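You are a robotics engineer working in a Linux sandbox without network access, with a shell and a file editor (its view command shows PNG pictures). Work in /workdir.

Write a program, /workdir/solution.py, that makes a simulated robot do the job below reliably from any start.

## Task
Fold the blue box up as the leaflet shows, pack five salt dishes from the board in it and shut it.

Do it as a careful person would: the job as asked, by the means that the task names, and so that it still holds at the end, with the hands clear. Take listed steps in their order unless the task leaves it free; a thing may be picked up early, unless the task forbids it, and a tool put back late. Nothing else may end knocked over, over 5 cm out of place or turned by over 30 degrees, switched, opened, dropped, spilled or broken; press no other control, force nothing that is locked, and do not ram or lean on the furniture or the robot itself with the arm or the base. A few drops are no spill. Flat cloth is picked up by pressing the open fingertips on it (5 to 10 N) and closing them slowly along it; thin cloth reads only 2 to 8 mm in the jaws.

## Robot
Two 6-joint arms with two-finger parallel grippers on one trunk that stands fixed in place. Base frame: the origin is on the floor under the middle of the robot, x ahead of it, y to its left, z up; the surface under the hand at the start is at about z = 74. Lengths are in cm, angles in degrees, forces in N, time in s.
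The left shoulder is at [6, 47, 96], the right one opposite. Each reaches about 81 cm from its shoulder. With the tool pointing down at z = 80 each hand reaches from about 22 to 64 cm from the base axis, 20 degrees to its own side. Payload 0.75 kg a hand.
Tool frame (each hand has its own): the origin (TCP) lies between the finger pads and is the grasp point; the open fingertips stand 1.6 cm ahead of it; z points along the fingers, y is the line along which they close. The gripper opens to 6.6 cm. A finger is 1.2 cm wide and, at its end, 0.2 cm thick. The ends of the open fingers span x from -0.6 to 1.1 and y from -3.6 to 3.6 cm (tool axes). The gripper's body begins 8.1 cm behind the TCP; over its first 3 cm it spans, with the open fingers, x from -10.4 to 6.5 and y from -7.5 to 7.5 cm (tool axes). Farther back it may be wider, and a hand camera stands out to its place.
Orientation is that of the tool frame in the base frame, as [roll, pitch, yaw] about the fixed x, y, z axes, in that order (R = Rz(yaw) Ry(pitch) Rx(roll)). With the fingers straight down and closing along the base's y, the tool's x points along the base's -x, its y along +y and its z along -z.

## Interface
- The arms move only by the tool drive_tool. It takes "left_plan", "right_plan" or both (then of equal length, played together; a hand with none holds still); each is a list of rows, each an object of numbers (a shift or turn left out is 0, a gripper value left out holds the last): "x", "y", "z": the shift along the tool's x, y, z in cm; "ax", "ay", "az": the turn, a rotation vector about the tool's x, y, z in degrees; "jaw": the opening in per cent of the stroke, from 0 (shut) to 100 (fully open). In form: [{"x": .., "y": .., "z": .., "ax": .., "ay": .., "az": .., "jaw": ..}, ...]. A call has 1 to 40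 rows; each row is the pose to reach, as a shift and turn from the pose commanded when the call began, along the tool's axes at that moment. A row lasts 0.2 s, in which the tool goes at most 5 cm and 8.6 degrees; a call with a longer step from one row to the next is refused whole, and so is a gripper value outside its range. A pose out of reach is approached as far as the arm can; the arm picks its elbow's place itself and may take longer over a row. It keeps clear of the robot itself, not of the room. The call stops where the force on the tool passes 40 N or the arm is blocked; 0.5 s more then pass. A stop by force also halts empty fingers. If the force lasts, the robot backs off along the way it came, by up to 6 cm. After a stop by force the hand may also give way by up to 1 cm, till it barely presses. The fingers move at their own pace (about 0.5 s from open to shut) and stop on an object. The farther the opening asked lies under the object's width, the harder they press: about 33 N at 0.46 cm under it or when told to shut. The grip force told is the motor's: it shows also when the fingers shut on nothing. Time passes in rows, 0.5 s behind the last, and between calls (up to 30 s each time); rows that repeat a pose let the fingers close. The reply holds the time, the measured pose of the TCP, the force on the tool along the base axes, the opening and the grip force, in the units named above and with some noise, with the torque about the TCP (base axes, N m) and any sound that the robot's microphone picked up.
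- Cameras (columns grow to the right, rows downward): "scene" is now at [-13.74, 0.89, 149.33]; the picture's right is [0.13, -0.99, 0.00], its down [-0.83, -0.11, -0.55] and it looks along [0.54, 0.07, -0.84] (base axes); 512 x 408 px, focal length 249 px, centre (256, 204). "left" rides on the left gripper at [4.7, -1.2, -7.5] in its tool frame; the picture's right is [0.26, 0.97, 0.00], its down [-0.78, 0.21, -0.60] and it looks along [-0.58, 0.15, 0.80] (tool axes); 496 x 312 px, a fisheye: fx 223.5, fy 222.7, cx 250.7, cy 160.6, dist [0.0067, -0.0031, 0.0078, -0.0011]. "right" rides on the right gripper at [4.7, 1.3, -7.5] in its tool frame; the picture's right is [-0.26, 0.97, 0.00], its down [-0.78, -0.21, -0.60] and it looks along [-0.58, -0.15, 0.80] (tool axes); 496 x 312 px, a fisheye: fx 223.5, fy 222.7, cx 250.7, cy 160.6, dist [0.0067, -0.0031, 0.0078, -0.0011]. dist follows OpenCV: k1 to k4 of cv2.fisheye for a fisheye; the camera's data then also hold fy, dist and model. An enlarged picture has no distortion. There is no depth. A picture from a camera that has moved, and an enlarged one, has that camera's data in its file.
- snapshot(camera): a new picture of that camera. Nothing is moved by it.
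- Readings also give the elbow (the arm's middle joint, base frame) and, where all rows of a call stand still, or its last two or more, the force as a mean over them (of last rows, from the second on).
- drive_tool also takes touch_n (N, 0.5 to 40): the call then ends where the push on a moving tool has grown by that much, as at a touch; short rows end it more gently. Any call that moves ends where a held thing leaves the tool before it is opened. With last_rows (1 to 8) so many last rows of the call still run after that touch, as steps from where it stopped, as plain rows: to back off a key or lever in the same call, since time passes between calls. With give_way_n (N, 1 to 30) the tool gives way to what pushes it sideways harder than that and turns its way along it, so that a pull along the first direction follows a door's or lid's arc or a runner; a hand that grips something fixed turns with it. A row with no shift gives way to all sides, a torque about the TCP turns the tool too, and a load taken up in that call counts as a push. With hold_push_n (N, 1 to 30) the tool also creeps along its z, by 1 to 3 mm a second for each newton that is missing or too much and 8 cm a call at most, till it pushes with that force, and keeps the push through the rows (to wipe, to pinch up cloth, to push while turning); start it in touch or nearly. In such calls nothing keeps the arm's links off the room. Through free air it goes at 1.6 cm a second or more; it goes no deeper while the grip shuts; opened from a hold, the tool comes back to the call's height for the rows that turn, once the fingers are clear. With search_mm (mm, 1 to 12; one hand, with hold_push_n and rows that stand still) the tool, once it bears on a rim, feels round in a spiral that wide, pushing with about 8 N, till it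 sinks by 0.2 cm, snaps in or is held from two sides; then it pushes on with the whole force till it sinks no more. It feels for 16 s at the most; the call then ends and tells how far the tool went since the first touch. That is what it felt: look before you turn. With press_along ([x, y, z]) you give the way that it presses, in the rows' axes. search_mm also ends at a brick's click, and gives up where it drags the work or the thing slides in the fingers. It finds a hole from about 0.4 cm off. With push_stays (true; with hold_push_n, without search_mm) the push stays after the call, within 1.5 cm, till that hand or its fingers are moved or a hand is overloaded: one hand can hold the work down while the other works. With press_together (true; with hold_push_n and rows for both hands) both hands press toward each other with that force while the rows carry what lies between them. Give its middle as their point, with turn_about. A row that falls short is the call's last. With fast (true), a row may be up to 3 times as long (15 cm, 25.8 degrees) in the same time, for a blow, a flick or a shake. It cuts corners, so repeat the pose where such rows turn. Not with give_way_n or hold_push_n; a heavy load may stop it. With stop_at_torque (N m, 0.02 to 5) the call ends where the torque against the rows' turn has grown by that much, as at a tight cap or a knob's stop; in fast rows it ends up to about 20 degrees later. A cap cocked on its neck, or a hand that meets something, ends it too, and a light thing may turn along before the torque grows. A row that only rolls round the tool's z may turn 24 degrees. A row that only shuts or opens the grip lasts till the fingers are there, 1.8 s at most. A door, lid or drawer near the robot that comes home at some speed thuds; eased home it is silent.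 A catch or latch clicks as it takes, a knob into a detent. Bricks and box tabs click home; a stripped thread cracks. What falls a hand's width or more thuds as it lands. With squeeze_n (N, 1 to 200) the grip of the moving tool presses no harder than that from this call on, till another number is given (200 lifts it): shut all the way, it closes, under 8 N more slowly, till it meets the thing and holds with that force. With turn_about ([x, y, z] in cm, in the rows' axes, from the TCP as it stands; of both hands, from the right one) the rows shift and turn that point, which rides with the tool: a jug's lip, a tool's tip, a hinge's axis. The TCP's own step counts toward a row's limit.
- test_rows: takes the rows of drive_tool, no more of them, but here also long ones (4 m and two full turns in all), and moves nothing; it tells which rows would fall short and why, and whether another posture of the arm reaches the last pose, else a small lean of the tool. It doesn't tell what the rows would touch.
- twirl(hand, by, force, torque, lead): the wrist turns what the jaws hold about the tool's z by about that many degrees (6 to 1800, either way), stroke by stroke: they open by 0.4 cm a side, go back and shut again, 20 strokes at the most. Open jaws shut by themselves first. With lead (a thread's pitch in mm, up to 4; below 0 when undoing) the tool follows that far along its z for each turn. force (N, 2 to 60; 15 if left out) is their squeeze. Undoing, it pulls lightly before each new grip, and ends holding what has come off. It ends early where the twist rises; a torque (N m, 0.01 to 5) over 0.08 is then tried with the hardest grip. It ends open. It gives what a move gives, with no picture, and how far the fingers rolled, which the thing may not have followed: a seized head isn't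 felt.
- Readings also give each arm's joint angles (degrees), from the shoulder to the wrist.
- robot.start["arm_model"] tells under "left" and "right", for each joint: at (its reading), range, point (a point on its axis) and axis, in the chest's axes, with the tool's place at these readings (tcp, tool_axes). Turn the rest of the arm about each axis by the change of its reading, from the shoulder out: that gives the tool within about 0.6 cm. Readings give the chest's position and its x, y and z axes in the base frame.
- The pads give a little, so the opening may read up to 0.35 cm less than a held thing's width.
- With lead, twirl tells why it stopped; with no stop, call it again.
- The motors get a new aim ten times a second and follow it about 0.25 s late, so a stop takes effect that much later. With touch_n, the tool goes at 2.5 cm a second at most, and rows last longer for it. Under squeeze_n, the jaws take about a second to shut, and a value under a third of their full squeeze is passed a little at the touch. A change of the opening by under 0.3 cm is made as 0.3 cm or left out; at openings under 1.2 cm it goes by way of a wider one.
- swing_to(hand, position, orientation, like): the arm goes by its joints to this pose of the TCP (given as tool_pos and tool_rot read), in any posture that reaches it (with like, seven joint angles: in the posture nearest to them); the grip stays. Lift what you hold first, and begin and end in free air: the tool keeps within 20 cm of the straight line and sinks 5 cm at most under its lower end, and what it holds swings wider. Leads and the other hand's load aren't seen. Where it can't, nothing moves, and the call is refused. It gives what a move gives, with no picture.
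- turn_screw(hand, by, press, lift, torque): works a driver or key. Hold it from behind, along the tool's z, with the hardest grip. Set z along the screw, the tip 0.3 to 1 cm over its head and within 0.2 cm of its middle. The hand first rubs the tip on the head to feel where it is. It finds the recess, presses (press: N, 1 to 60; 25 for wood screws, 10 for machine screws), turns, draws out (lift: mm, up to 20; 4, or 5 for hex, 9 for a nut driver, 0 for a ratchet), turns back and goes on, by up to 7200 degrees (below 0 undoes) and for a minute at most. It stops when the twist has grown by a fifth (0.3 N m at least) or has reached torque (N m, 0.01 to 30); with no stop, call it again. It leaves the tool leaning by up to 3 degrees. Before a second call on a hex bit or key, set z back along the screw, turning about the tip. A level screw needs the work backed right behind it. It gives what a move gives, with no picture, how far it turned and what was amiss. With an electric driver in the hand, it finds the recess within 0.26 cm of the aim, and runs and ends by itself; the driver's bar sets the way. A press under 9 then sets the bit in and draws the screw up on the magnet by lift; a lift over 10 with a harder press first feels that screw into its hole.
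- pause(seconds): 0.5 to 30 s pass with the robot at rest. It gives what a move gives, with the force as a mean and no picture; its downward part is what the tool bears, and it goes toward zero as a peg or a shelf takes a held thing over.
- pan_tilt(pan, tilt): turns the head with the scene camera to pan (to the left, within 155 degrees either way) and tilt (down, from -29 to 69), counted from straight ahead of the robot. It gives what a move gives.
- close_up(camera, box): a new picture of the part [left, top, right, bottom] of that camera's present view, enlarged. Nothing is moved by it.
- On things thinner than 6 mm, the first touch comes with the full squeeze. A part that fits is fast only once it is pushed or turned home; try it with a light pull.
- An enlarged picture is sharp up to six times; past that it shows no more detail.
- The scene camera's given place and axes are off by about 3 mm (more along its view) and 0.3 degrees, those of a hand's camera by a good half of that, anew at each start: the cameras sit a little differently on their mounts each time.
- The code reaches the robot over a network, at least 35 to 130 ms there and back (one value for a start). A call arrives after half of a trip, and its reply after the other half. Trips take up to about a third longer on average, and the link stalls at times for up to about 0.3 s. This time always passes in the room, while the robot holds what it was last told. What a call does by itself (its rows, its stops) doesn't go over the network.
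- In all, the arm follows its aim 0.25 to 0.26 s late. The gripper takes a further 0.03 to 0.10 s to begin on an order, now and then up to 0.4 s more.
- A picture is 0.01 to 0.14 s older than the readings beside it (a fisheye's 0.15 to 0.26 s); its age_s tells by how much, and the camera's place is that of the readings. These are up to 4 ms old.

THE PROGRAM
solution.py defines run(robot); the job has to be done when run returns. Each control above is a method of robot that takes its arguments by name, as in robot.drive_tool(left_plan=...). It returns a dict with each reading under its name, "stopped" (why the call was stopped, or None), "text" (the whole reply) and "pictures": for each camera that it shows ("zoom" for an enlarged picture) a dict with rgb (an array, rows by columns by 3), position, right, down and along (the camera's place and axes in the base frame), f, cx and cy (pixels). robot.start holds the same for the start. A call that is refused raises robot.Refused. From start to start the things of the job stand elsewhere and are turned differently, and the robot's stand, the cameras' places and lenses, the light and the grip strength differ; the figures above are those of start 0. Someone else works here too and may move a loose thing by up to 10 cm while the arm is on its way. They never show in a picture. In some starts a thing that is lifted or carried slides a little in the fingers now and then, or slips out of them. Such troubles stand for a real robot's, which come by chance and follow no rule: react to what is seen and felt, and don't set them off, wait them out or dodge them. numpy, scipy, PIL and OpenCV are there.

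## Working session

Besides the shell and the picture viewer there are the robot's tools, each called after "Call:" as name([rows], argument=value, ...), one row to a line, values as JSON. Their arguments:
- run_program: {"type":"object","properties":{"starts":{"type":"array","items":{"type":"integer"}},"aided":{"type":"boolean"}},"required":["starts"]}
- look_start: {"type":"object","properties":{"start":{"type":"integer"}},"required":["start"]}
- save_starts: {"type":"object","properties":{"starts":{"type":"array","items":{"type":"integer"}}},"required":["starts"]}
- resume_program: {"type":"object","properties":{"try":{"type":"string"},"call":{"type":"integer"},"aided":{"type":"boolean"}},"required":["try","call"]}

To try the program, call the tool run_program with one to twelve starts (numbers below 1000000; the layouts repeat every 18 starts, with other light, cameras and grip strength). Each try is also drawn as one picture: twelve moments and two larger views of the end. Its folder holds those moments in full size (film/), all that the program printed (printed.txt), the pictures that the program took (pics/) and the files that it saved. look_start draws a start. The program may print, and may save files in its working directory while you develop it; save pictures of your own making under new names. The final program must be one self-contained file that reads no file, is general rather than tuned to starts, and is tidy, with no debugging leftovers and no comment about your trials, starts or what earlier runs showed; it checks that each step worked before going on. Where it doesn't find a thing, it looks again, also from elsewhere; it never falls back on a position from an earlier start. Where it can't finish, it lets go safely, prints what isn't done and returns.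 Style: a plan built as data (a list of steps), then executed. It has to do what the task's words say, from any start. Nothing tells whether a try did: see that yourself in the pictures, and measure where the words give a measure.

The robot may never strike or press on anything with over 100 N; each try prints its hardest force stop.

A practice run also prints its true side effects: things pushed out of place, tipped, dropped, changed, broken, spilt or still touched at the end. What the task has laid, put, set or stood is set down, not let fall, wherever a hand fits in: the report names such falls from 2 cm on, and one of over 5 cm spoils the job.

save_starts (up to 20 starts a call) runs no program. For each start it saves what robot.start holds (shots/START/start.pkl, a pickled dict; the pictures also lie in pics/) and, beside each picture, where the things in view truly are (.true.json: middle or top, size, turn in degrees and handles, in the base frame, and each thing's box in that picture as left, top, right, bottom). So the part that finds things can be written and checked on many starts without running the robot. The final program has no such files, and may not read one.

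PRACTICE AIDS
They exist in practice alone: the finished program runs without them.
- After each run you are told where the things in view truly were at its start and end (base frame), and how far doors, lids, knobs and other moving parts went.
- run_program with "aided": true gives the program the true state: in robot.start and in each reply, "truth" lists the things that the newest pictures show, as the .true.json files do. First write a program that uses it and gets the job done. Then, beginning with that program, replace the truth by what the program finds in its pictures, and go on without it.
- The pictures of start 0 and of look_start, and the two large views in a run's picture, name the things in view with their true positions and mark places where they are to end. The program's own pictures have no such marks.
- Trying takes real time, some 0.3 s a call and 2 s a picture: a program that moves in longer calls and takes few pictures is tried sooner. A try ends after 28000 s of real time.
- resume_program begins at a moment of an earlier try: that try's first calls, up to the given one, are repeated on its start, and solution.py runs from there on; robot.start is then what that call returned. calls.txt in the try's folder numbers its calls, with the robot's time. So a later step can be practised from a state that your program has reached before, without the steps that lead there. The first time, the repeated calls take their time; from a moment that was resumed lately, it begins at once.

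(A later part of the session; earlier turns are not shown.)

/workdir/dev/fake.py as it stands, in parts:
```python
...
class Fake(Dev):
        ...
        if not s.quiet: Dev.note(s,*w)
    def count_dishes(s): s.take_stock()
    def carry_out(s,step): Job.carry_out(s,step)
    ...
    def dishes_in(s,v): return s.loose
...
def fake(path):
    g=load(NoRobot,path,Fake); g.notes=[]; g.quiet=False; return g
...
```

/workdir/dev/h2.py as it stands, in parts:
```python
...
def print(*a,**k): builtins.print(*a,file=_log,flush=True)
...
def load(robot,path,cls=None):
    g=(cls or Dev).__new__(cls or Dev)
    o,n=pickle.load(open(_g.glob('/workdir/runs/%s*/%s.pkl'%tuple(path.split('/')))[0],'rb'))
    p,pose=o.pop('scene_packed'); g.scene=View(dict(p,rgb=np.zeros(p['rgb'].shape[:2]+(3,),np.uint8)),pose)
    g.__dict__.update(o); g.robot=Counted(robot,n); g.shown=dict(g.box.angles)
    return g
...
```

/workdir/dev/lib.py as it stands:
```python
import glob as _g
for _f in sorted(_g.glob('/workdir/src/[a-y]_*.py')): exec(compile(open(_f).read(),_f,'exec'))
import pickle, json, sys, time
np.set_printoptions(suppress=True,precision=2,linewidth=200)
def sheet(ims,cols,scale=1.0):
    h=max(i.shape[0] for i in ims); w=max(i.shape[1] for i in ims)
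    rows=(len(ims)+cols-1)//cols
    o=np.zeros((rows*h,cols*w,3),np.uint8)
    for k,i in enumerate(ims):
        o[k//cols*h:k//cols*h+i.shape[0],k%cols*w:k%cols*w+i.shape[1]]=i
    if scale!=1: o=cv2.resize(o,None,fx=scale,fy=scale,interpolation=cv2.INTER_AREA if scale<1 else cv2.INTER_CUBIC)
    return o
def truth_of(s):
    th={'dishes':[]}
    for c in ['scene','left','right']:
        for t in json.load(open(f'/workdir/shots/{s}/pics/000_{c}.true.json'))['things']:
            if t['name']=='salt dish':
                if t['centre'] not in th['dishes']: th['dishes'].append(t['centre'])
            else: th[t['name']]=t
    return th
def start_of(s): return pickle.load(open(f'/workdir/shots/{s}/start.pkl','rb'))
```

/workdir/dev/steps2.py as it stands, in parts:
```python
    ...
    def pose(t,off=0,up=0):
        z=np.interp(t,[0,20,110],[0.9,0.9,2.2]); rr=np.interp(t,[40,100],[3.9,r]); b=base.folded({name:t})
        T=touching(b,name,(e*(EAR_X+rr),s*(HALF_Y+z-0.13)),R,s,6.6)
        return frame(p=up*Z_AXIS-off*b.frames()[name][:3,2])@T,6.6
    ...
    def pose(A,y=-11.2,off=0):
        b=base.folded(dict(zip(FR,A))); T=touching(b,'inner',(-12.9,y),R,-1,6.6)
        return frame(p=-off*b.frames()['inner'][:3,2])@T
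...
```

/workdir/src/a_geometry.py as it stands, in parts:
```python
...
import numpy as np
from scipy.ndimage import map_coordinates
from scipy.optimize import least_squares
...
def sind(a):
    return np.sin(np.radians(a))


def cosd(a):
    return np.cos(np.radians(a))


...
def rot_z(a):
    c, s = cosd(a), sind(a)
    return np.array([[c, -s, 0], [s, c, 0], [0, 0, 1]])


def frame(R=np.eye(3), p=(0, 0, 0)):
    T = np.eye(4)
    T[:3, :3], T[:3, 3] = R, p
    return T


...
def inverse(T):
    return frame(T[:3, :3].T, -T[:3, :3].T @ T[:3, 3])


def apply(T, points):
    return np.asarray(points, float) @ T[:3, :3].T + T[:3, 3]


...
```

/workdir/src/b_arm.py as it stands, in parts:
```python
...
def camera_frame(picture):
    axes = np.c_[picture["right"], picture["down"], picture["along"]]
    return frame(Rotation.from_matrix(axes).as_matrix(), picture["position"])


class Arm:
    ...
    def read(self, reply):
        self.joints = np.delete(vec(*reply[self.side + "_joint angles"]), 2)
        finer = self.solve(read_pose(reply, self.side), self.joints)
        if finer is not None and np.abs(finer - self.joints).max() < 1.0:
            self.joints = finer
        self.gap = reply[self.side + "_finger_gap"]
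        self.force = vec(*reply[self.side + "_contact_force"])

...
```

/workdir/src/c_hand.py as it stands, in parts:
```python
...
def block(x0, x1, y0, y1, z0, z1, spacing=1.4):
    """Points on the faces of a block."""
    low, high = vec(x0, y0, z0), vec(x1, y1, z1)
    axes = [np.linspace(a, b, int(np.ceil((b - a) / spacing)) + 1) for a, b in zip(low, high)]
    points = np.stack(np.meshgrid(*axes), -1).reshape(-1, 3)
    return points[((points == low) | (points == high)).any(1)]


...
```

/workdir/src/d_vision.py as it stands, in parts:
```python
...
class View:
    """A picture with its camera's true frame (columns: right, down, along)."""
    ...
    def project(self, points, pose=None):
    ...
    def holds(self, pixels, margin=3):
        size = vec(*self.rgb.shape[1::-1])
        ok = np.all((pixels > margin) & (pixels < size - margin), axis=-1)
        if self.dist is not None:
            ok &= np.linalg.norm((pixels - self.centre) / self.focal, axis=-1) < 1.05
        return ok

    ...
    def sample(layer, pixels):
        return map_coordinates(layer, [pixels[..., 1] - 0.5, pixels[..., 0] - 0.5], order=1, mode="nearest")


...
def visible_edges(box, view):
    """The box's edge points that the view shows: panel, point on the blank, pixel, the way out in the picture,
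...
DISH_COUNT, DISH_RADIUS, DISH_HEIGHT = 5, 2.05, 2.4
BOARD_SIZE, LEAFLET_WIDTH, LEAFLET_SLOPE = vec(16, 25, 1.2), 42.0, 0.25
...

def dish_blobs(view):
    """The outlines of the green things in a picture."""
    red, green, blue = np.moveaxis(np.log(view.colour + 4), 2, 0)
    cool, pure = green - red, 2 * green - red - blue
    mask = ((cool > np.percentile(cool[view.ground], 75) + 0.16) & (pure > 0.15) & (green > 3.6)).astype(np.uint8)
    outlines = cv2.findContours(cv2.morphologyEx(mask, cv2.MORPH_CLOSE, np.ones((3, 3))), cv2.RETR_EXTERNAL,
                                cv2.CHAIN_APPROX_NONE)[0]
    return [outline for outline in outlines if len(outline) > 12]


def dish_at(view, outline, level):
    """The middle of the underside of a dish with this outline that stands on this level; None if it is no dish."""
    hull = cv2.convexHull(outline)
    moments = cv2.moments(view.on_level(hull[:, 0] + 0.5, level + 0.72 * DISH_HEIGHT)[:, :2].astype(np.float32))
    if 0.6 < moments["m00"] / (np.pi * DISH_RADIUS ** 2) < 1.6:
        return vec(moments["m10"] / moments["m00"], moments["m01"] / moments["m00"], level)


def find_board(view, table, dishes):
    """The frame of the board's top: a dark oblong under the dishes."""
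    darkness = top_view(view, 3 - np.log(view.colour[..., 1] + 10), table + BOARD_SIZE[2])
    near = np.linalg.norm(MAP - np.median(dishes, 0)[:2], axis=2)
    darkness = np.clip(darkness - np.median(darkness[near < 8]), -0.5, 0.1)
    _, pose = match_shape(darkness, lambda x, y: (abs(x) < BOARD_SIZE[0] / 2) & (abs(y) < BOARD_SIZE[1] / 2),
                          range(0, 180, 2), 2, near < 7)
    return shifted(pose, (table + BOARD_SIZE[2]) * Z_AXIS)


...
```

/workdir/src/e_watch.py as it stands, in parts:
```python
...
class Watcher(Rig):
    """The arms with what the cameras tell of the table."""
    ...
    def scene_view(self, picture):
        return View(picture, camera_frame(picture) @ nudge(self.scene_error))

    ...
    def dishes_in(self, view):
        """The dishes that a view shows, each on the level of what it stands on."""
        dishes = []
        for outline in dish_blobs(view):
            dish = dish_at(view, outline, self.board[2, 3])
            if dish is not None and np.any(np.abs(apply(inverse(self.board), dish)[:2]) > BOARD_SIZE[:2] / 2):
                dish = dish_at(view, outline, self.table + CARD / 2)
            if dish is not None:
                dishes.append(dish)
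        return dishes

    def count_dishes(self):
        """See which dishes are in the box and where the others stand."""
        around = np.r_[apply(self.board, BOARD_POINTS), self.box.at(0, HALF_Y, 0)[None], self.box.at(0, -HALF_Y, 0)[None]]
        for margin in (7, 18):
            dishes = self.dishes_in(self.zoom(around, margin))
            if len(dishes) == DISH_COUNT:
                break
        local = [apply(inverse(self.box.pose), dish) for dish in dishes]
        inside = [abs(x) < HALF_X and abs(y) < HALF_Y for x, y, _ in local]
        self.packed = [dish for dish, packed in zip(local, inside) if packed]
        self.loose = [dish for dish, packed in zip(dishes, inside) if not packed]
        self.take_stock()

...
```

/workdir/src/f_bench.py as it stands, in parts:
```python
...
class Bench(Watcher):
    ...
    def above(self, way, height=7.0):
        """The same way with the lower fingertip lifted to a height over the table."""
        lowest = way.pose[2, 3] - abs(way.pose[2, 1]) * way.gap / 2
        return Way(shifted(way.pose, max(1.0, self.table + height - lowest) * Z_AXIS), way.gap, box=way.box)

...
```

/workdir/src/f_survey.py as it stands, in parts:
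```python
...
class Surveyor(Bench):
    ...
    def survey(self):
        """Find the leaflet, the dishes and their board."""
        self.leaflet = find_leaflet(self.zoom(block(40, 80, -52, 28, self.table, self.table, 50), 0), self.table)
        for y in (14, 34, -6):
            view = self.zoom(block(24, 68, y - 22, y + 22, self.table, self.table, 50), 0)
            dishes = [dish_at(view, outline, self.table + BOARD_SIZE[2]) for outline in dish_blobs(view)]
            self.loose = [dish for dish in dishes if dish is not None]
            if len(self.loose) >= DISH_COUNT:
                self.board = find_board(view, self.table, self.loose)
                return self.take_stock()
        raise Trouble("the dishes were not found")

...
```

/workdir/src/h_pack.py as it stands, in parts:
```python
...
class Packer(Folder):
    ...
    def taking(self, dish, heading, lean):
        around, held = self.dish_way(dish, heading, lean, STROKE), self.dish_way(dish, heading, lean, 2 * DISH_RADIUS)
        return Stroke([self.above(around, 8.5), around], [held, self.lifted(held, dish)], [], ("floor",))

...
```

```bash
cd /workdir; cat > dev/timing.py <<'EOF'
import sys,glob,os,numpy as np
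r=sorted(glob.glob('/workdir/runs/%s*'%sys.argv[1]))[-1]
L=[l.split() for l in open(r+'/calls.txt') if l[0].isdigit() or l.strip()[:1].isdigit()]
print(L[:2])
F=sorted((int(os.path.basename(f)[1:5]),os.path.getmtime(f)) for f in glob.glob(r+'/d*.pkl'))
A=[];b=[]
for (n0,t0),(n1,t1) in zip(F,F[1:]):
    seg=L[n0:n1]; k=[s[3] for s in seg]
    A.append([float(L[n1-1][1])-float(L[n0-1][1]),sum(x.startswith('snap') for x in k),sum(x.startswith('close') for x in k),sum(x.startswith('drive') for x in k),sum(x.startswith('pause') for x in k)]); b.append(t1-t0)
A=np.array(A); x=np.linalg.lstsq(A,b,rcond=None)[0]; print('sim s, snap, close, drive, pause',x.round(2),(A.sum(0)*x).round(),sum(b))
EOF
python3 dev/timing.py 086; cd runs/086_start8/pics; python3 - <<'EOF'
import cv2,glob,numpy as np
exec(open('/workdir/dev/lib.py').read())
f=sorted(glob.glob('*.png')); f=[x for x in f if int(x[:3])>600]
print(f)
EOF
```

```text
[['1', '4.6', 's', 'drive_tool'], ['2', '7.7', 's', 'drive_tool']]
sim s, snap, close, drive, pause [ 0.9  -3.07 -0.38 -0.26  3.68] [ 999. -320.  -37.  -86.  460.] 1005.0270466804504
['601_zoom.png', '603_left.png', '605_right.png', '612_zoom.png', '614_left.png', '616_right.png', '620_zoom.png', '622_zoom.png', '624_right.png', '637_zoom.png', '638_zoom.png', '639_zoom.png', '642_zoom.png', '644_left.png', '650_zoom.png', '651_zoom.png', '652_zoom.png', '655_zoom.png', '657_zoom.png', '659_left.png', '671_zoom.png', '672_zoom.png', '673_zoom.png', '675_zoom.png', '677_left.png', '691_zoom.png', '692_zoom.png', '693_zoom.png', '695_zoom.png', '697_left.png', '710_zoom.png', '711_zoom.png', '712_zoom.png', '713_zoom.png', '714_zoom.png', '716_zoom.png', '719_left.png', '731_zoom.png', '732_zoom.png', '733_zoom.png', '734_zoom.png', '735_zoom.png', '737_zoom.png',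 '739_right.png', '752_zoom.png', '753_zoom.png', '754_zoom.png', '755_zoom.png', '756_zoom.png', '758_zoom.png', '761_right.png', '767_zoom.png', '769_right.png', '771_zoom.png', '772_zoom.png', '773_zoom.png', '774_zoom.png', '775_zoom.png', '776_zoom.png']
```

```bash
cd /workdir/runs/086_start8/pics; python3 - <<'EOF'
exec(open('/workdir/dev/lib.py').read())
f=['638_zoom','644_left','651_zoom','659_left','712_zoom','734_zoom','735_zoom','739_right','752_zoom']
cv2.imwrite('/workdir/v/a.png',sheet([cv2.imread(x+'.png') for x in f],3,0.9))
EOF
```

```text
(no output)
```

View /workdir/v/a.png

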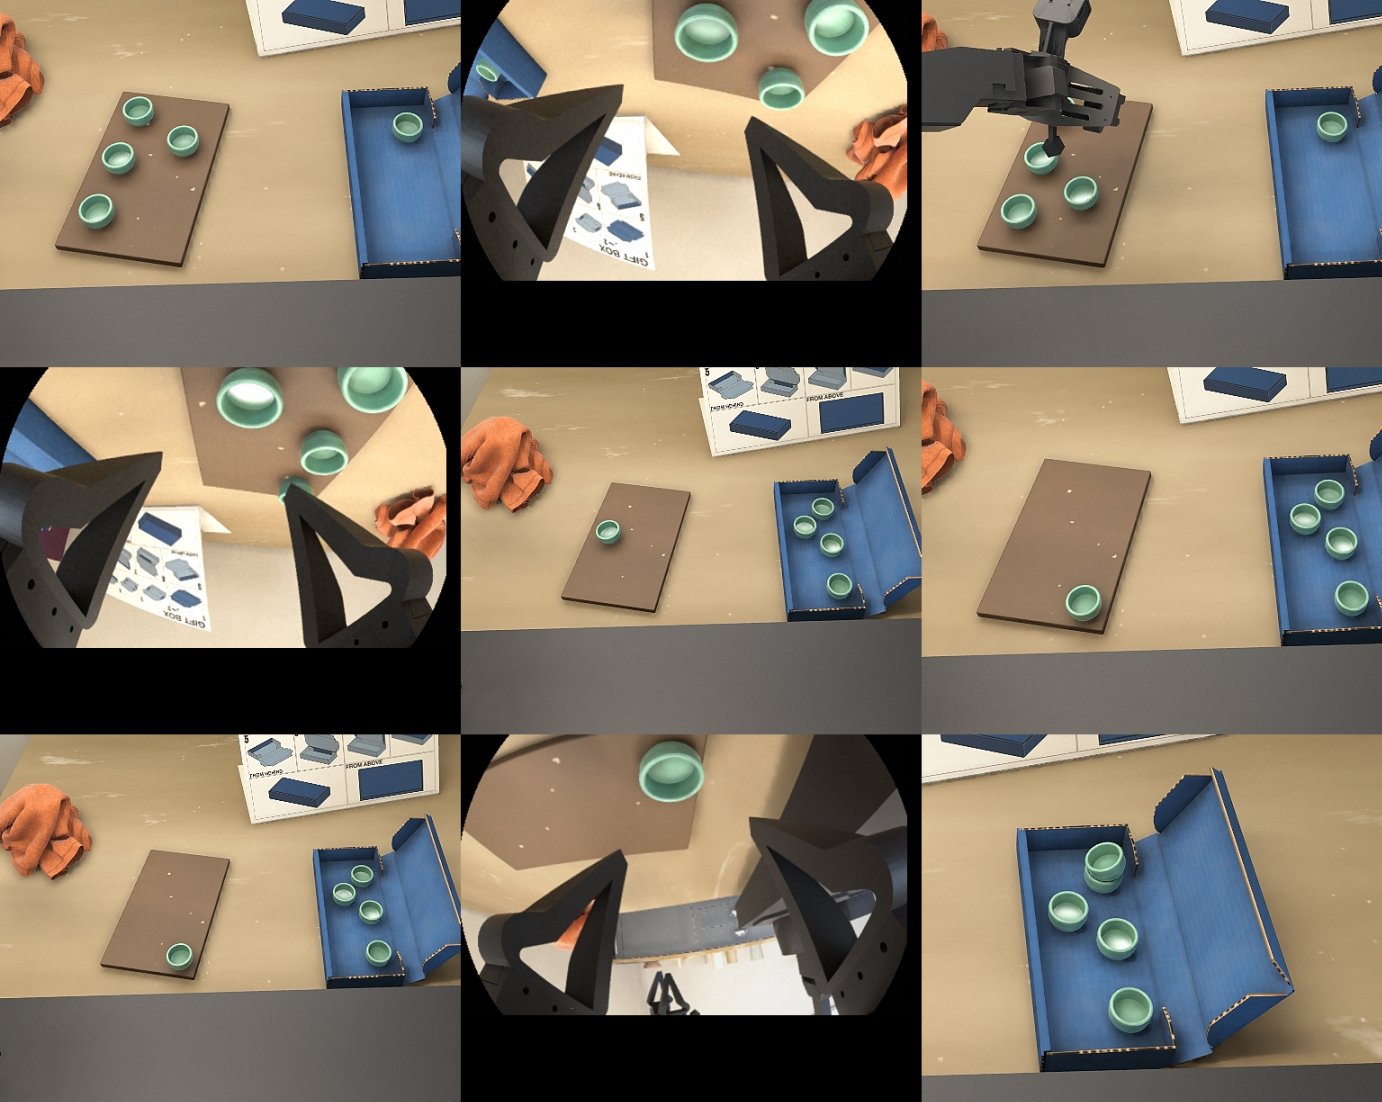

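```bash
cd /workdir; python3 - <<'EOF'
p='/workdir/src/d_vision.py'; s=open(p).read()
a=s.index("def dish_blobs(view):"); b=s.index("def find_board(")
s=s[:a]+'''def dish_mask(view):
    """The green things in a picture, their holes filled."""
    red, green, blue = np.moveaxis(np.log(view.colour + 4), 2, 0)
    cool, pure = green - red, 2 * green - red - blue
    mask = ((cool > np.percentile(cool[view.ground], 75) + 0.16) & (pure > 0.15) & (green > 3.6)).astype(np.uint8)
    outlines = cv2.findContours(cv2.morphologyEx(mask, cv2.MORPH_CLOSE, np.ones((3, 3))), cv2.RETR_EXTERNAL,
                                cv2.CHAIN_APPROX_NONE)[0]
    return cv2.drawContours(mask, outlines, -1, 1, cv2.FILLED)


def find_dishes(view, level):
    """The middles of the dishes' undersides, taking all to stand on this level: the widest discs in the green."""
    cell = 0.125
    grid = np.stack(np.meshgrid(np.arange(10, 80, cell), np.arange(-50, 55, cell), indexing="ij"), -1)
    pixels = view.project(np.dstack([grid, np.full(grid.shape[:2], level + 0.72 * DISH_HEIGHT)]))
    green = (view.sample(dish_mask(view).astype(np.float32), pixels) > 0.5) & view.holds(pixels, 0)
    depth = cv2.GaussianBlur(cv2.distanceTransform(green.astype(np.uint8), cv2.DIST_L2, 5), (0, 0), 3) * cell
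    dishes = []
    while depth.max() > 0.55 * DISH_RADIUS:
        near = np.linalg.norm(grid - grid[np.unravel_index(depth.argmax(), depth.shape)], axis=2)
        top = (near < 1.0) * np.clip(depth - 0.8 * depth.max(), 0, None)
        dishes.append(vec(*np.tensordot(top, grid) / top.sum(), level))
        depth[near < 1.6 * DISH_RADIUS] = 0
    return dishes


'''+s[b:]
open(p,'w').write(s)
p='/workdir/src/e_watch.py'; s=open(p).read()
a=s.index("        dishes = []\n        for outline"); b=s.index("    def count_dishes")
s=s[:a]+'''        eye, dishes = view.pose[:3, 3], find_dishes(view, self.board[2, 3])
        for k, dish in enumerate(dishes):
            if np.any(np.abs(apply(inverse(self.board), dish)[:2]) > BOARD_SIZE[:2] / 2):
                sight = dish + 0.72 * DISH_HEIGHT * Z_AXIS - eye
                dishes[k] = dish + sight * (self.table + CARD - dish[2]) / sight[2]
        return dishes

'''+s[b:]
s=s.replace("for margin in (7, 18):","for margin in (9, 20):")
open(p,'w').write(s)
p='/workdir/src/f_survey.py'; s=open(p).read()
s=s.replace('''            dishes = [dish_at(view, outline, self.table + BOARD_SIZE[2]) for outline in dish_blobs(view)]
            self.loose = [dish for dish in dishes if dish is not None]
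''','''            self.loose = find_dishes(view, self.table + BOARD_SIZE[2])
''')
open(p,'w').write(s)
p='/workdir/src/h_pack.py'; s=open(p).read()
s=s.replace('''        return Stroke([self.above(around, 8.5), around], [held''','''        over = self.above(around._replace(pose=around.pose @ frame(p=(0, 0, -4))), 8.5)
        return Stroke([over, self.above(around, 5), around], [held''')
open(p,'w').write(s)
EOF
cat > dev/t1.py <<'EOF'
exec(open('/workdir/dev/fake.py').read())
g=fake('086/s18')
def pic(run,n):
    f=_g.glob('/workdir/runs/%s*/pics/%03d_*.png'%(run,n))[0]; j=json.load(open(f[:-3]+'json')); j['rgb']=cv2.imread(f)[:,:,::-1]; return j
print(pic('086',644).keys())
for n in (638,651,712,734,735,752):
    t=time.time(); print(n,np.round(g.dishes_in(g.scene_view(pic('086',n))),1).tolist(),round(time.time()-t,2))
for s in range(18):
    st=start_of(s); v=View(st['pictures']['scene'],camera_frame(st['pictures']['scene'])); D=find_dishes(v,75.2); T=np.array(truth_of(s)['dishes'])
    print(s,len(D),len(T),cdist(np.array(D)[:,:2],T[:,:2]).min(1).round(1) if D else '',end='; ')
EOF
python3 dev/t1.py
```

```text
Traceback (most recent call last):
  File "/workdir/dev/t1.py", line 5, in <module>
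    print(pic('086',644).keys())
          ~~~^^^^^^^^^^^
  File "/workdir/dev/t1.py", line 4, in pic
    f=_g.glob('/workdir/runs/%s*/pics/%03d_*.png'%(run,n))[0]; j=json.load(open(f[:-3]+'json')); j['rgb']=cv2.imread(f)[:,:,::-1]; return j
      ^^
NameError: name '_g' is not defined. Did you mean: 'g'?
```

```bash
cd /workdir; sed -i 's/^import glob as _g/import glob, glob as _g/' dev/lib.py; sed -i 's/_g\.glob/glob.glob/' dev/t1.py; python3 dev/t1.py
```

```text
dict_keys(['position', 'right', 'down', 'along', 'f', 'cx', 'cy', 'fy', 'dist', 'model', 'age_s', 'rgb'])
638 [[30.5, 25.2, 75.3], [33.1, 17.1, 75.3], [38.3, 23.8, 75.3], [40.9, 15.6, 75.3], [46.1, 22.4, 75.3]] 0.02
651 [[30.5, 25.2, 75.3], [33.1, 17.1, 75.3], [38.3, 23.8, 75.3], [40.9, 15.6, 75.3], [46.1, 22.4, 75.3]] 0.02
712 [[30.5, 25.2, 75.3], [33.1, 17.1, 75.3], [38.3, 23.8, 75.3], [40.9, 15.6, 75.3], [46.1, 22.4, 75.3]] 0.02
734 [[30.5, 25.2, 75.3], [33.1, 17.1, 75.3], [38.3, 23.8, 75.3], [40.9, 15.6, 75.3], [46.1, 22.4, 75.3]] 0.02
735 [[30.5, 25.2, 75.3], [33.1, 17.1, 75.3], [38.3, 23.8, 75.3], [40.9, 15.6, 75.3], [46.1, 22.4, 75.3]] 0.02
752 [[30.5, 25.2, 75.3], [33.1, 17.1, 75.3], [38.3, 23.8, 75.3], [40.9, 15.6, 75.3], [46.1, 22.4, 75.3]] 0.03
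0 4 5 [0.3 0.1 0.2 0.2]; 1 5 5 [0.3 0.2 0.3 0.3 0.3]; 2 5 5 [0.5 0.3 0.3 0.3 0.3]; 3 2 5 [1.  0.8]; 4 5 5 [0.4 0.4 0.5 0.4 0.4]; 5 5 5 [0.9 0.8 0.8 0.6 0.7]; 6 5 5 [0.8 0.7 0.9 0.8 0.8]; 7 5 5 [0.7 0.7 0.6 0.6 0.5]; 8 5 5 [1.  0.8 1.  0.9 0.6]; 9 4 5 [1.  0.9 1.1 1. ]; 10 2 5 [0.5 0.5]; 11 3 5 [0.9 0.8 0.7]; 12 5 5 [0.4 0.4 0.4 0.4 0.5]; 13 4 5 [0.4 0.3 0.4 0.5]; 14 4 5 [0.6 0.6 0.7 0.7]; 15 4 5 [0.8 0.9 0.9 1. ]; 16 5 5 [0.7 0.6 0.4 0.5 0.8]; 17 5 5 [0.1 0.3 0.4 0.1 0.3]; 
```

```bash
cd /workdir; sed -i 's/g.dishes_in(g.scene/Watcher.dishes_in(g,g.scene/; /keys()/d' dev/t1.py; cat >> dev/t1.py <<'EOF'
ims=[]
for s in (0,3,9,10,11,13,14,15):
    st=start_of(s); v=View(st['pictures']['scene'],camera_frame(st['pictures']['scene'])); T=np.array(truth_of(s)['dishes']); u=v.project(T).mean(0).astype(int)
    im=v.rgb[:,:,::-1].copy(); m=dish_mask(v); c=lambda a:cv2.resize(a[u[1]-36:u[1]+36,max(0,u[0]-36):u[0]+36],None,fx=2.2,fy=2.2,interpolation=cv2.INTER_NEAREST)
    ims+=[c(im),c(np.dstack([m*255]*3))]
cv2.imwrite('/workdir/v/a.png',sheet(ims,8))
EOF
python3 dev/t1.py | head -6
```

```text
638 [[43.2, -14.9, 74.4], [46.3, 22.4, 75.3], [38.4, 23.8, 75.3], [41.0, 15.6, 75.3], [30.5, 25.2, 75.3]] 0.18
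651 [[43.3, -14.9, 74.4], [33.0, 17.9, 75.3], [30.5, 25.2, 75.3]] 0.12
712 [[39.3, -11.2, 74.4], [43.3, -14.9, 74.4], [35.3, -15.5, 74.4], [27.3, -15.8, 74.4], [38.3, 23.8, 75.3]] 0.15
734 [[39.2, -11.2, 74.4], [35.2, -15.5, 74.4], [43.2, -14.9, 74.4], [27.3, -15.7, 74.4], [27.0, 16.7, 75.3]] 0.14
735 [[39.3, -11.2, 74.4], [43.3, -14.9, 74.4], [35.3, -15.5, 74.4], [27.3, -15.8, 74.4], [27.0, 16.7, 75.3]] 0.15
752 [[44.8, -15.4, 74.4], [38.7, -10.8, 74.4], [35.3, -15.5, 74.4], [27.3, -15.7, 74.4]] 0.15
```

View /workdir/v/a.png

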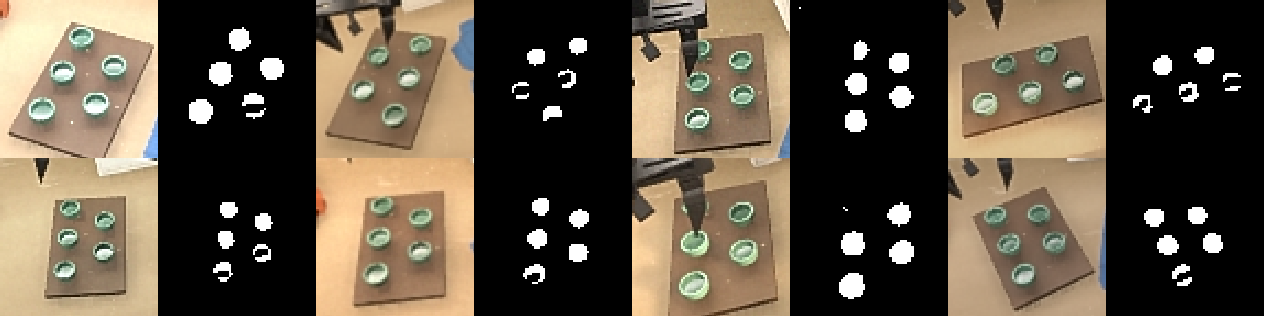

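```bash
cd /workdir; cat > dev/t1.py <<'EOF'
exec(open('/workdir/dev/lib.py').read())
for s in (0,3,10,11,13,15,7,5):
    st=start_of(s); v=View(st['pictures']['scene'],camera_frame(st['pictures']['scene'])); T=np.array(truth_of(s)['dishes'])
    red, green, blue = np.moveaxis(np.log(v.colour + 4), 2, 0); cool, pure = green - red, 2 * green - red - blue
    D=find_dishes(v,75.2); off=np.median([d[:2]-T[cdist([d[:2]],T[:,:2]).argmin(),:2] for d in D],0)
    P=np.array([(t[0]+off[0]+r*cosd(a),t[1]+off[1]+r*sind(a),76.9) for t in T for r in (0.5,1,1.5) for a in range(0,360,20)]); u=v.project(P).astype(int)
    b=truth_of(s)['board']; B=v.project(apply(frame(rot_z(b['yaw']),b['centre']),block(-7,7,-11.5,11.5,0.59,0.6,0.5))).astype(int)
    f=lambda a:np.percentile(a,[3,25,50,97]).round(2)
    print(s,'ground',f(cool[v.ground]),f(pure[v.ground])[2],'board',np.median(cool[B[:,1],B[:,0]]).round(2),'card',f(pure[v.card])[2:],'dish',f(cool[u[:,1],u[:,0]]),f(pure[u[:,1],u[:,0]]))
EOF
python3 dev/t1.py
```

```text
0 ground [-0.46 -0.15 -0.13 -0.03] 0.07 board -0.17 card [0.01 0.05] dish [0.   0.08 0.15 0.45] [0.   0.12 0.23 0.67]
3 ground [-0.57 -0.14 -0.12 -0.07] 0.08 board -0.22 card [0.05 0.09] dish [0.   0.04 0.11 0.21] [0.08 0.16 0.3  0.55]
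10 ground [-0.53 -0.14 -0.1  -0.06] 0.06 board -0.22 card [0.02 0.06] dish [0.01 0.04 0.09 0.31] [0.08 0.14 0.27 0.65]
11 ground [-0.52 -0.14 -0.06 -0.04] 0.09 board -0.15 card [0.07 0.12] dish [0.03 0.09 0.17 0.51] [0.04 0.16 0.3  0.88]Traceback (most recent call last):
  File "/workdir/dev/t1.py", line 7, in <module>
    b=truth_of(s)['board']; B=v.project(apply(frame(rot_z(b['yaw']),b['centre']),block(-7,7,-11.5,11.5,0.59,0.6,0.5))).astype(int)
      ~~~~~~~~~~~^^^^^^^^^
KeyError: 'board'
```

```bash
cd /workdir; python3 - <<'EOF'
p='/workdir/src/d_vision.py'; s=open(p).read()
a=s.index("def dish_mask(view):"); b=s.index("    depth = cv2.GaussianBlur(cv2.distanceTransform")
s=s[:a]+'''def disc(radius):
    return cv2.getStructuringElement(cv2.MORPH_ELLIPSE, (2 * radius + 1,) * 2)


def find_dishes(view, level):
    """The middles of the dishes' undersides, taking all to stand on this level: the widest discs in the green,
    to which its pale highlights are counted."""
    red, green, blue = np.moveaxis(np.log(view.colour + 4), 2, 0)
    cool, cell = green - red - np.percentile((green - red)[view.ground], 75), 0.125
    pale = (cool > 0.07) & (blue - green < 0.05) & (green > 3.6)
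    deep = pale & (cool > 0.16) & (2 * green - red - blue > 0.15)
    grid = np.stack(np.meshgrid(np.arange(10, 80, cell), np.arange(-50, 55, cell), indexing="ij"), -1)
    pixels = view.project(np.dstack([grid, np.full(grid.shape[:2], level + 0.72 * DISH_HEIGHT)]))
    pale, deep = [np.uint8((view.sample(np.float32(mask), pixels) > 0.5) & view.holds(pixels, 0)) for mask in (pale, deep)]
    green = cv2.morphologyEx(pale & cv2.morphologyEx(deep, cv2.MORPH_CLOSE, disc(14)), cv2.MORPH_CLOSE, disc(3))
    green = binary_fill_holes(green)
'''+s[b:]
open(p,'w').write(s)
p='/workdir/src/a_geometry.py'; s=open(p).read()
s=s.replace("from scipy.ndimage import map_coordinates","from scipy.ndimage import binary_fill_holes, map_coordinates")
open(p,'w').write(s)
EOF
cat >> dev/lib.py <<'EOF'
def pic(run,n):
    f=glob.glob('/workdir/runs/%s*/pics/%03d_*.png'%(run,n))[0]; j=json.load(open(f[:-3]+'json')); j['rgb']=cv2.imread(f)[:,:,::-1]; return j
EOF
cat > dev/t1.py <<'EOF'
exec(open('/workdir/dev/fake.py').read())
g=fake('086/s18')
for n in (638,651,712,734,752):
    t=time.time(); print(n,np.round(Watcher.dishes_in(g,g.scene_view(pic('086',n))),1)[:,:2].tolist(),round(time.time()-t,2))
for s in range(18):
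    st=start_of(s); v=View(st['pictures']['scene'],camera_frame(st['pictures']['scene'])); D=np.array(find_dishes(v,75.2))[:,:2]; T=np.array(truth_of(s)['dishes'])[:,:2]
    e=D-T[cdist(D,T).argmin(1)]; print(s,len(D),np.linalg.norm(e-np.median(e,0),axis=1).max().round(1),end='; ')
EOF
python3 dev/t1.py
```

```text
638 [[46.3, 22.4], [38.4, 23.8], [41.0, 15.7], [30.6, 25.2], [43.3, -14.9]] 0.24
651 [[32.9, 17.9], [30.5, 25.2], [43.3, -14.9], [37.6, 23.7]] 0.21
712 [[38.4, 23.8], [39.3, -11.2], [43.3, -14.9], [35.3, -15.5], [27.3, -15.8]] 0.22
734 [[39.2, -11.2], [27.0, 16.7], [43.3, -14.9], [35.3, -15.5], [27.3, -15.7]] 0.22
752 [[44.8, -15.3], [38.8, -10.8], [35.3, -15.5], [27.3, -15.7]] 0.2
0 5 0.3; 1 5 0.1; 2 5 0.3; 3 2 0.1; 4 5 0.1; 5 5 0.2; 6 5 0.2; 7 5 0.1; 8 5 0.4; 9 4 0.1; 10 3 0.2; 11 5 0.3; 12 5 0.1; 13 5 0.3; 14 4 0.1; 15 5 0.3; 16 5 0.3; 17 5 0.2; 
```

```bash
cd /workdir; sed -i 's/pale & cv2.morphologyEx(deep, cv2.MORPH_CLOSE, disc(14))/pale \& cv2.dilate(deep, disc(12))/; s/(cool > 0.16) & (2 \* green - red - blue > 0.15)/(cool > 0.13) \& (2 * green - red - blue > 0.15)/' src/d_vision.py; python3 dev/t1.py
```

```text
638 [[46.3, 22.4], [41.0, 15.7], [38.4, 23.8], [30.5, 25.2], [43.3, -14.9]] 0.23
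651 [[38.5, 23.7], [33.0, 17.9], [30.5, 25.2], [43.3, -14.9]] 0.18
712 [[38.4, 23.8], [39.3, -11.2], [43.3, -14.9], [35.3, -15.5], [27.3, -15.8], [74.8, 3.7], [76.7, -0.5]] 0.22
734 [[27.0, 16.7], [39.2, -11.2], [43.3, -14.9], [35.3, -15.5], [27.3, -15.7]] 0.19
752 [[44.8, -15.3], [38.8, -10.8], [35.3, -15.5], [27.3, -15.7]] 0.19
0 5 0.2; 1 5 0.2; 2 5 0.2; 3 5 0.1; 4 5 0.2; 5 5 0.1; 6 5 0.1; 7 5 0.1; 8 5 0.1; 9 5 0.7; 10 5 0.2; 11 5 0.2; 12 5 0.2; 13 5 0.1; 14 4 0.1; 15 5 0.1; 16 5 0.2; 17 5 0.3; 
```

```bash
cd /workdir; python3 - <<'EOF'
p='/workdir/src/d_vision.py'; s=open(p).read()
s=s.replace('''        dishes.append(vec(*np.tensordot(top, grid) / top.sum(), level))
''','''        if deep[near < DISH_RADIUS].mean() > 0.2:
            dishes.append(vec(*np.tensordot(top, grid) / top.sum(), level))
''')
open(p,'w').write(s)
EOF
python3 dev/t1.py | cut -c1-250; cat > dev/data.py <<'EOF'
exec(open('/workdir/dev/lib.py').read())
import os
def short(n): return ''.join(w[0] for w in n.split()) if ' ' in n else n
def items(*runs): return [f for r in runs for f in sorted(glob.glob('/workdir/runs/%s*/d[0-9]*.pkl'%r))]
def item(f):
    if not os.path.exists(f): f=glob.glob('/workdir/runs/%s*/d%04d.pkl'%(f.split('/')[0],int(f.split('/')[1])))[0]
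    d=pickle.load(open(f,'rb')); d['views']=[View(*v) for v in d['views']]; d['prior']=Box(*d['prior']); d['true']=Box(*d['true']); d['id']=f.split('/')[-2][:3]+'/'+str(int(f[-8:-4])); return d
def draw(v,boxes,scale=1,text=''):
    im=cv2.resize(np.ascontiguousarray(v.rgb[:,:,::-1]),None,fx=scale,fy=scale,interpolation=cv2.INTER_CUBIC)
    for b,c in zip(boxes,[(0,0,255),(0,255,0)]):
        for u in visible_edges(b,v)[2]: cv2.circle(im,tuple((u*scale).astype(int)),1,c,-1) if scale>1 else im.__setitem__((int(u[1]),int(u[0])),c)
    cv2.putText(im,text,(5,15),0,0.5,(0,0,255),1); return im
EOF
python3 - <<'EOF'
exec(open('/workdir/dev/data.py').read())
D=[item(f) for f in items('086')]; print(len(D)); E=[d for d in D if d['expect']]
print([(d['id'][4:],len(d['views'])) for d in E])
cv2.imwrite('/workdir/v/a.png',sheet([draw(d['views'][0],[],1,d['id']+' '+d['step']) for d in [E[i] for i in (0,2,3,5,6,8,10,12,13,14,16,18)]],4,0.8))
EOF
```

```text
638 [[46.3, 22.4], [41.0, 15.7], [38.4, 23.8], [30.5, 25.2], [43.3, -14.9]] 0.23
651 [[38.5, 23.7], [33.0, 17.9], [30.5, 25.2], [43.3, -14.9]] 0.19
712 [[38.4, 23.8], [39.3, -11.2], [43.3, -14.9], [35.3, -15.5], [27.3, -15.8]] 0.23
734 [[27.0, 16.7], [39.2, -11.2], [43.3, -14.9], [35.3, -15.5], [27.3, -15.7]] 0.2
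752 [[44.8, -15.3], [38.8, -10.8], [35.3, -15.5], [27.3, -15.7]] 0.19
0 5 0.2; 1 5 0.2; 2 5 0.2; 3 5 0.1; 4 5 0.2; 5 5 0.1; 6 5 0.1; 7 5 0.1; 8 5 0.1; 9 5 0.7; 10 5 0.2; 11 5 0.2; 12 5 0.2; 13 5 0.1; 14 4 0.1; 15 5 0.1; 16 5 0.2; 17 5 0.3; 
76
[('96', 3), ('112', 3), ('142', 3), ('170', 3), ('196', 3), ('223', 3), ('240', 3), ('257', 3), ('272', 2), ('285', 2), ('309', 2), ('349', 3), ('374', 3), ('420', 3), ('436', 2), ('460', 3), ('474', 2), ('510', 3), ('536', 3), ('562', 3)]
```

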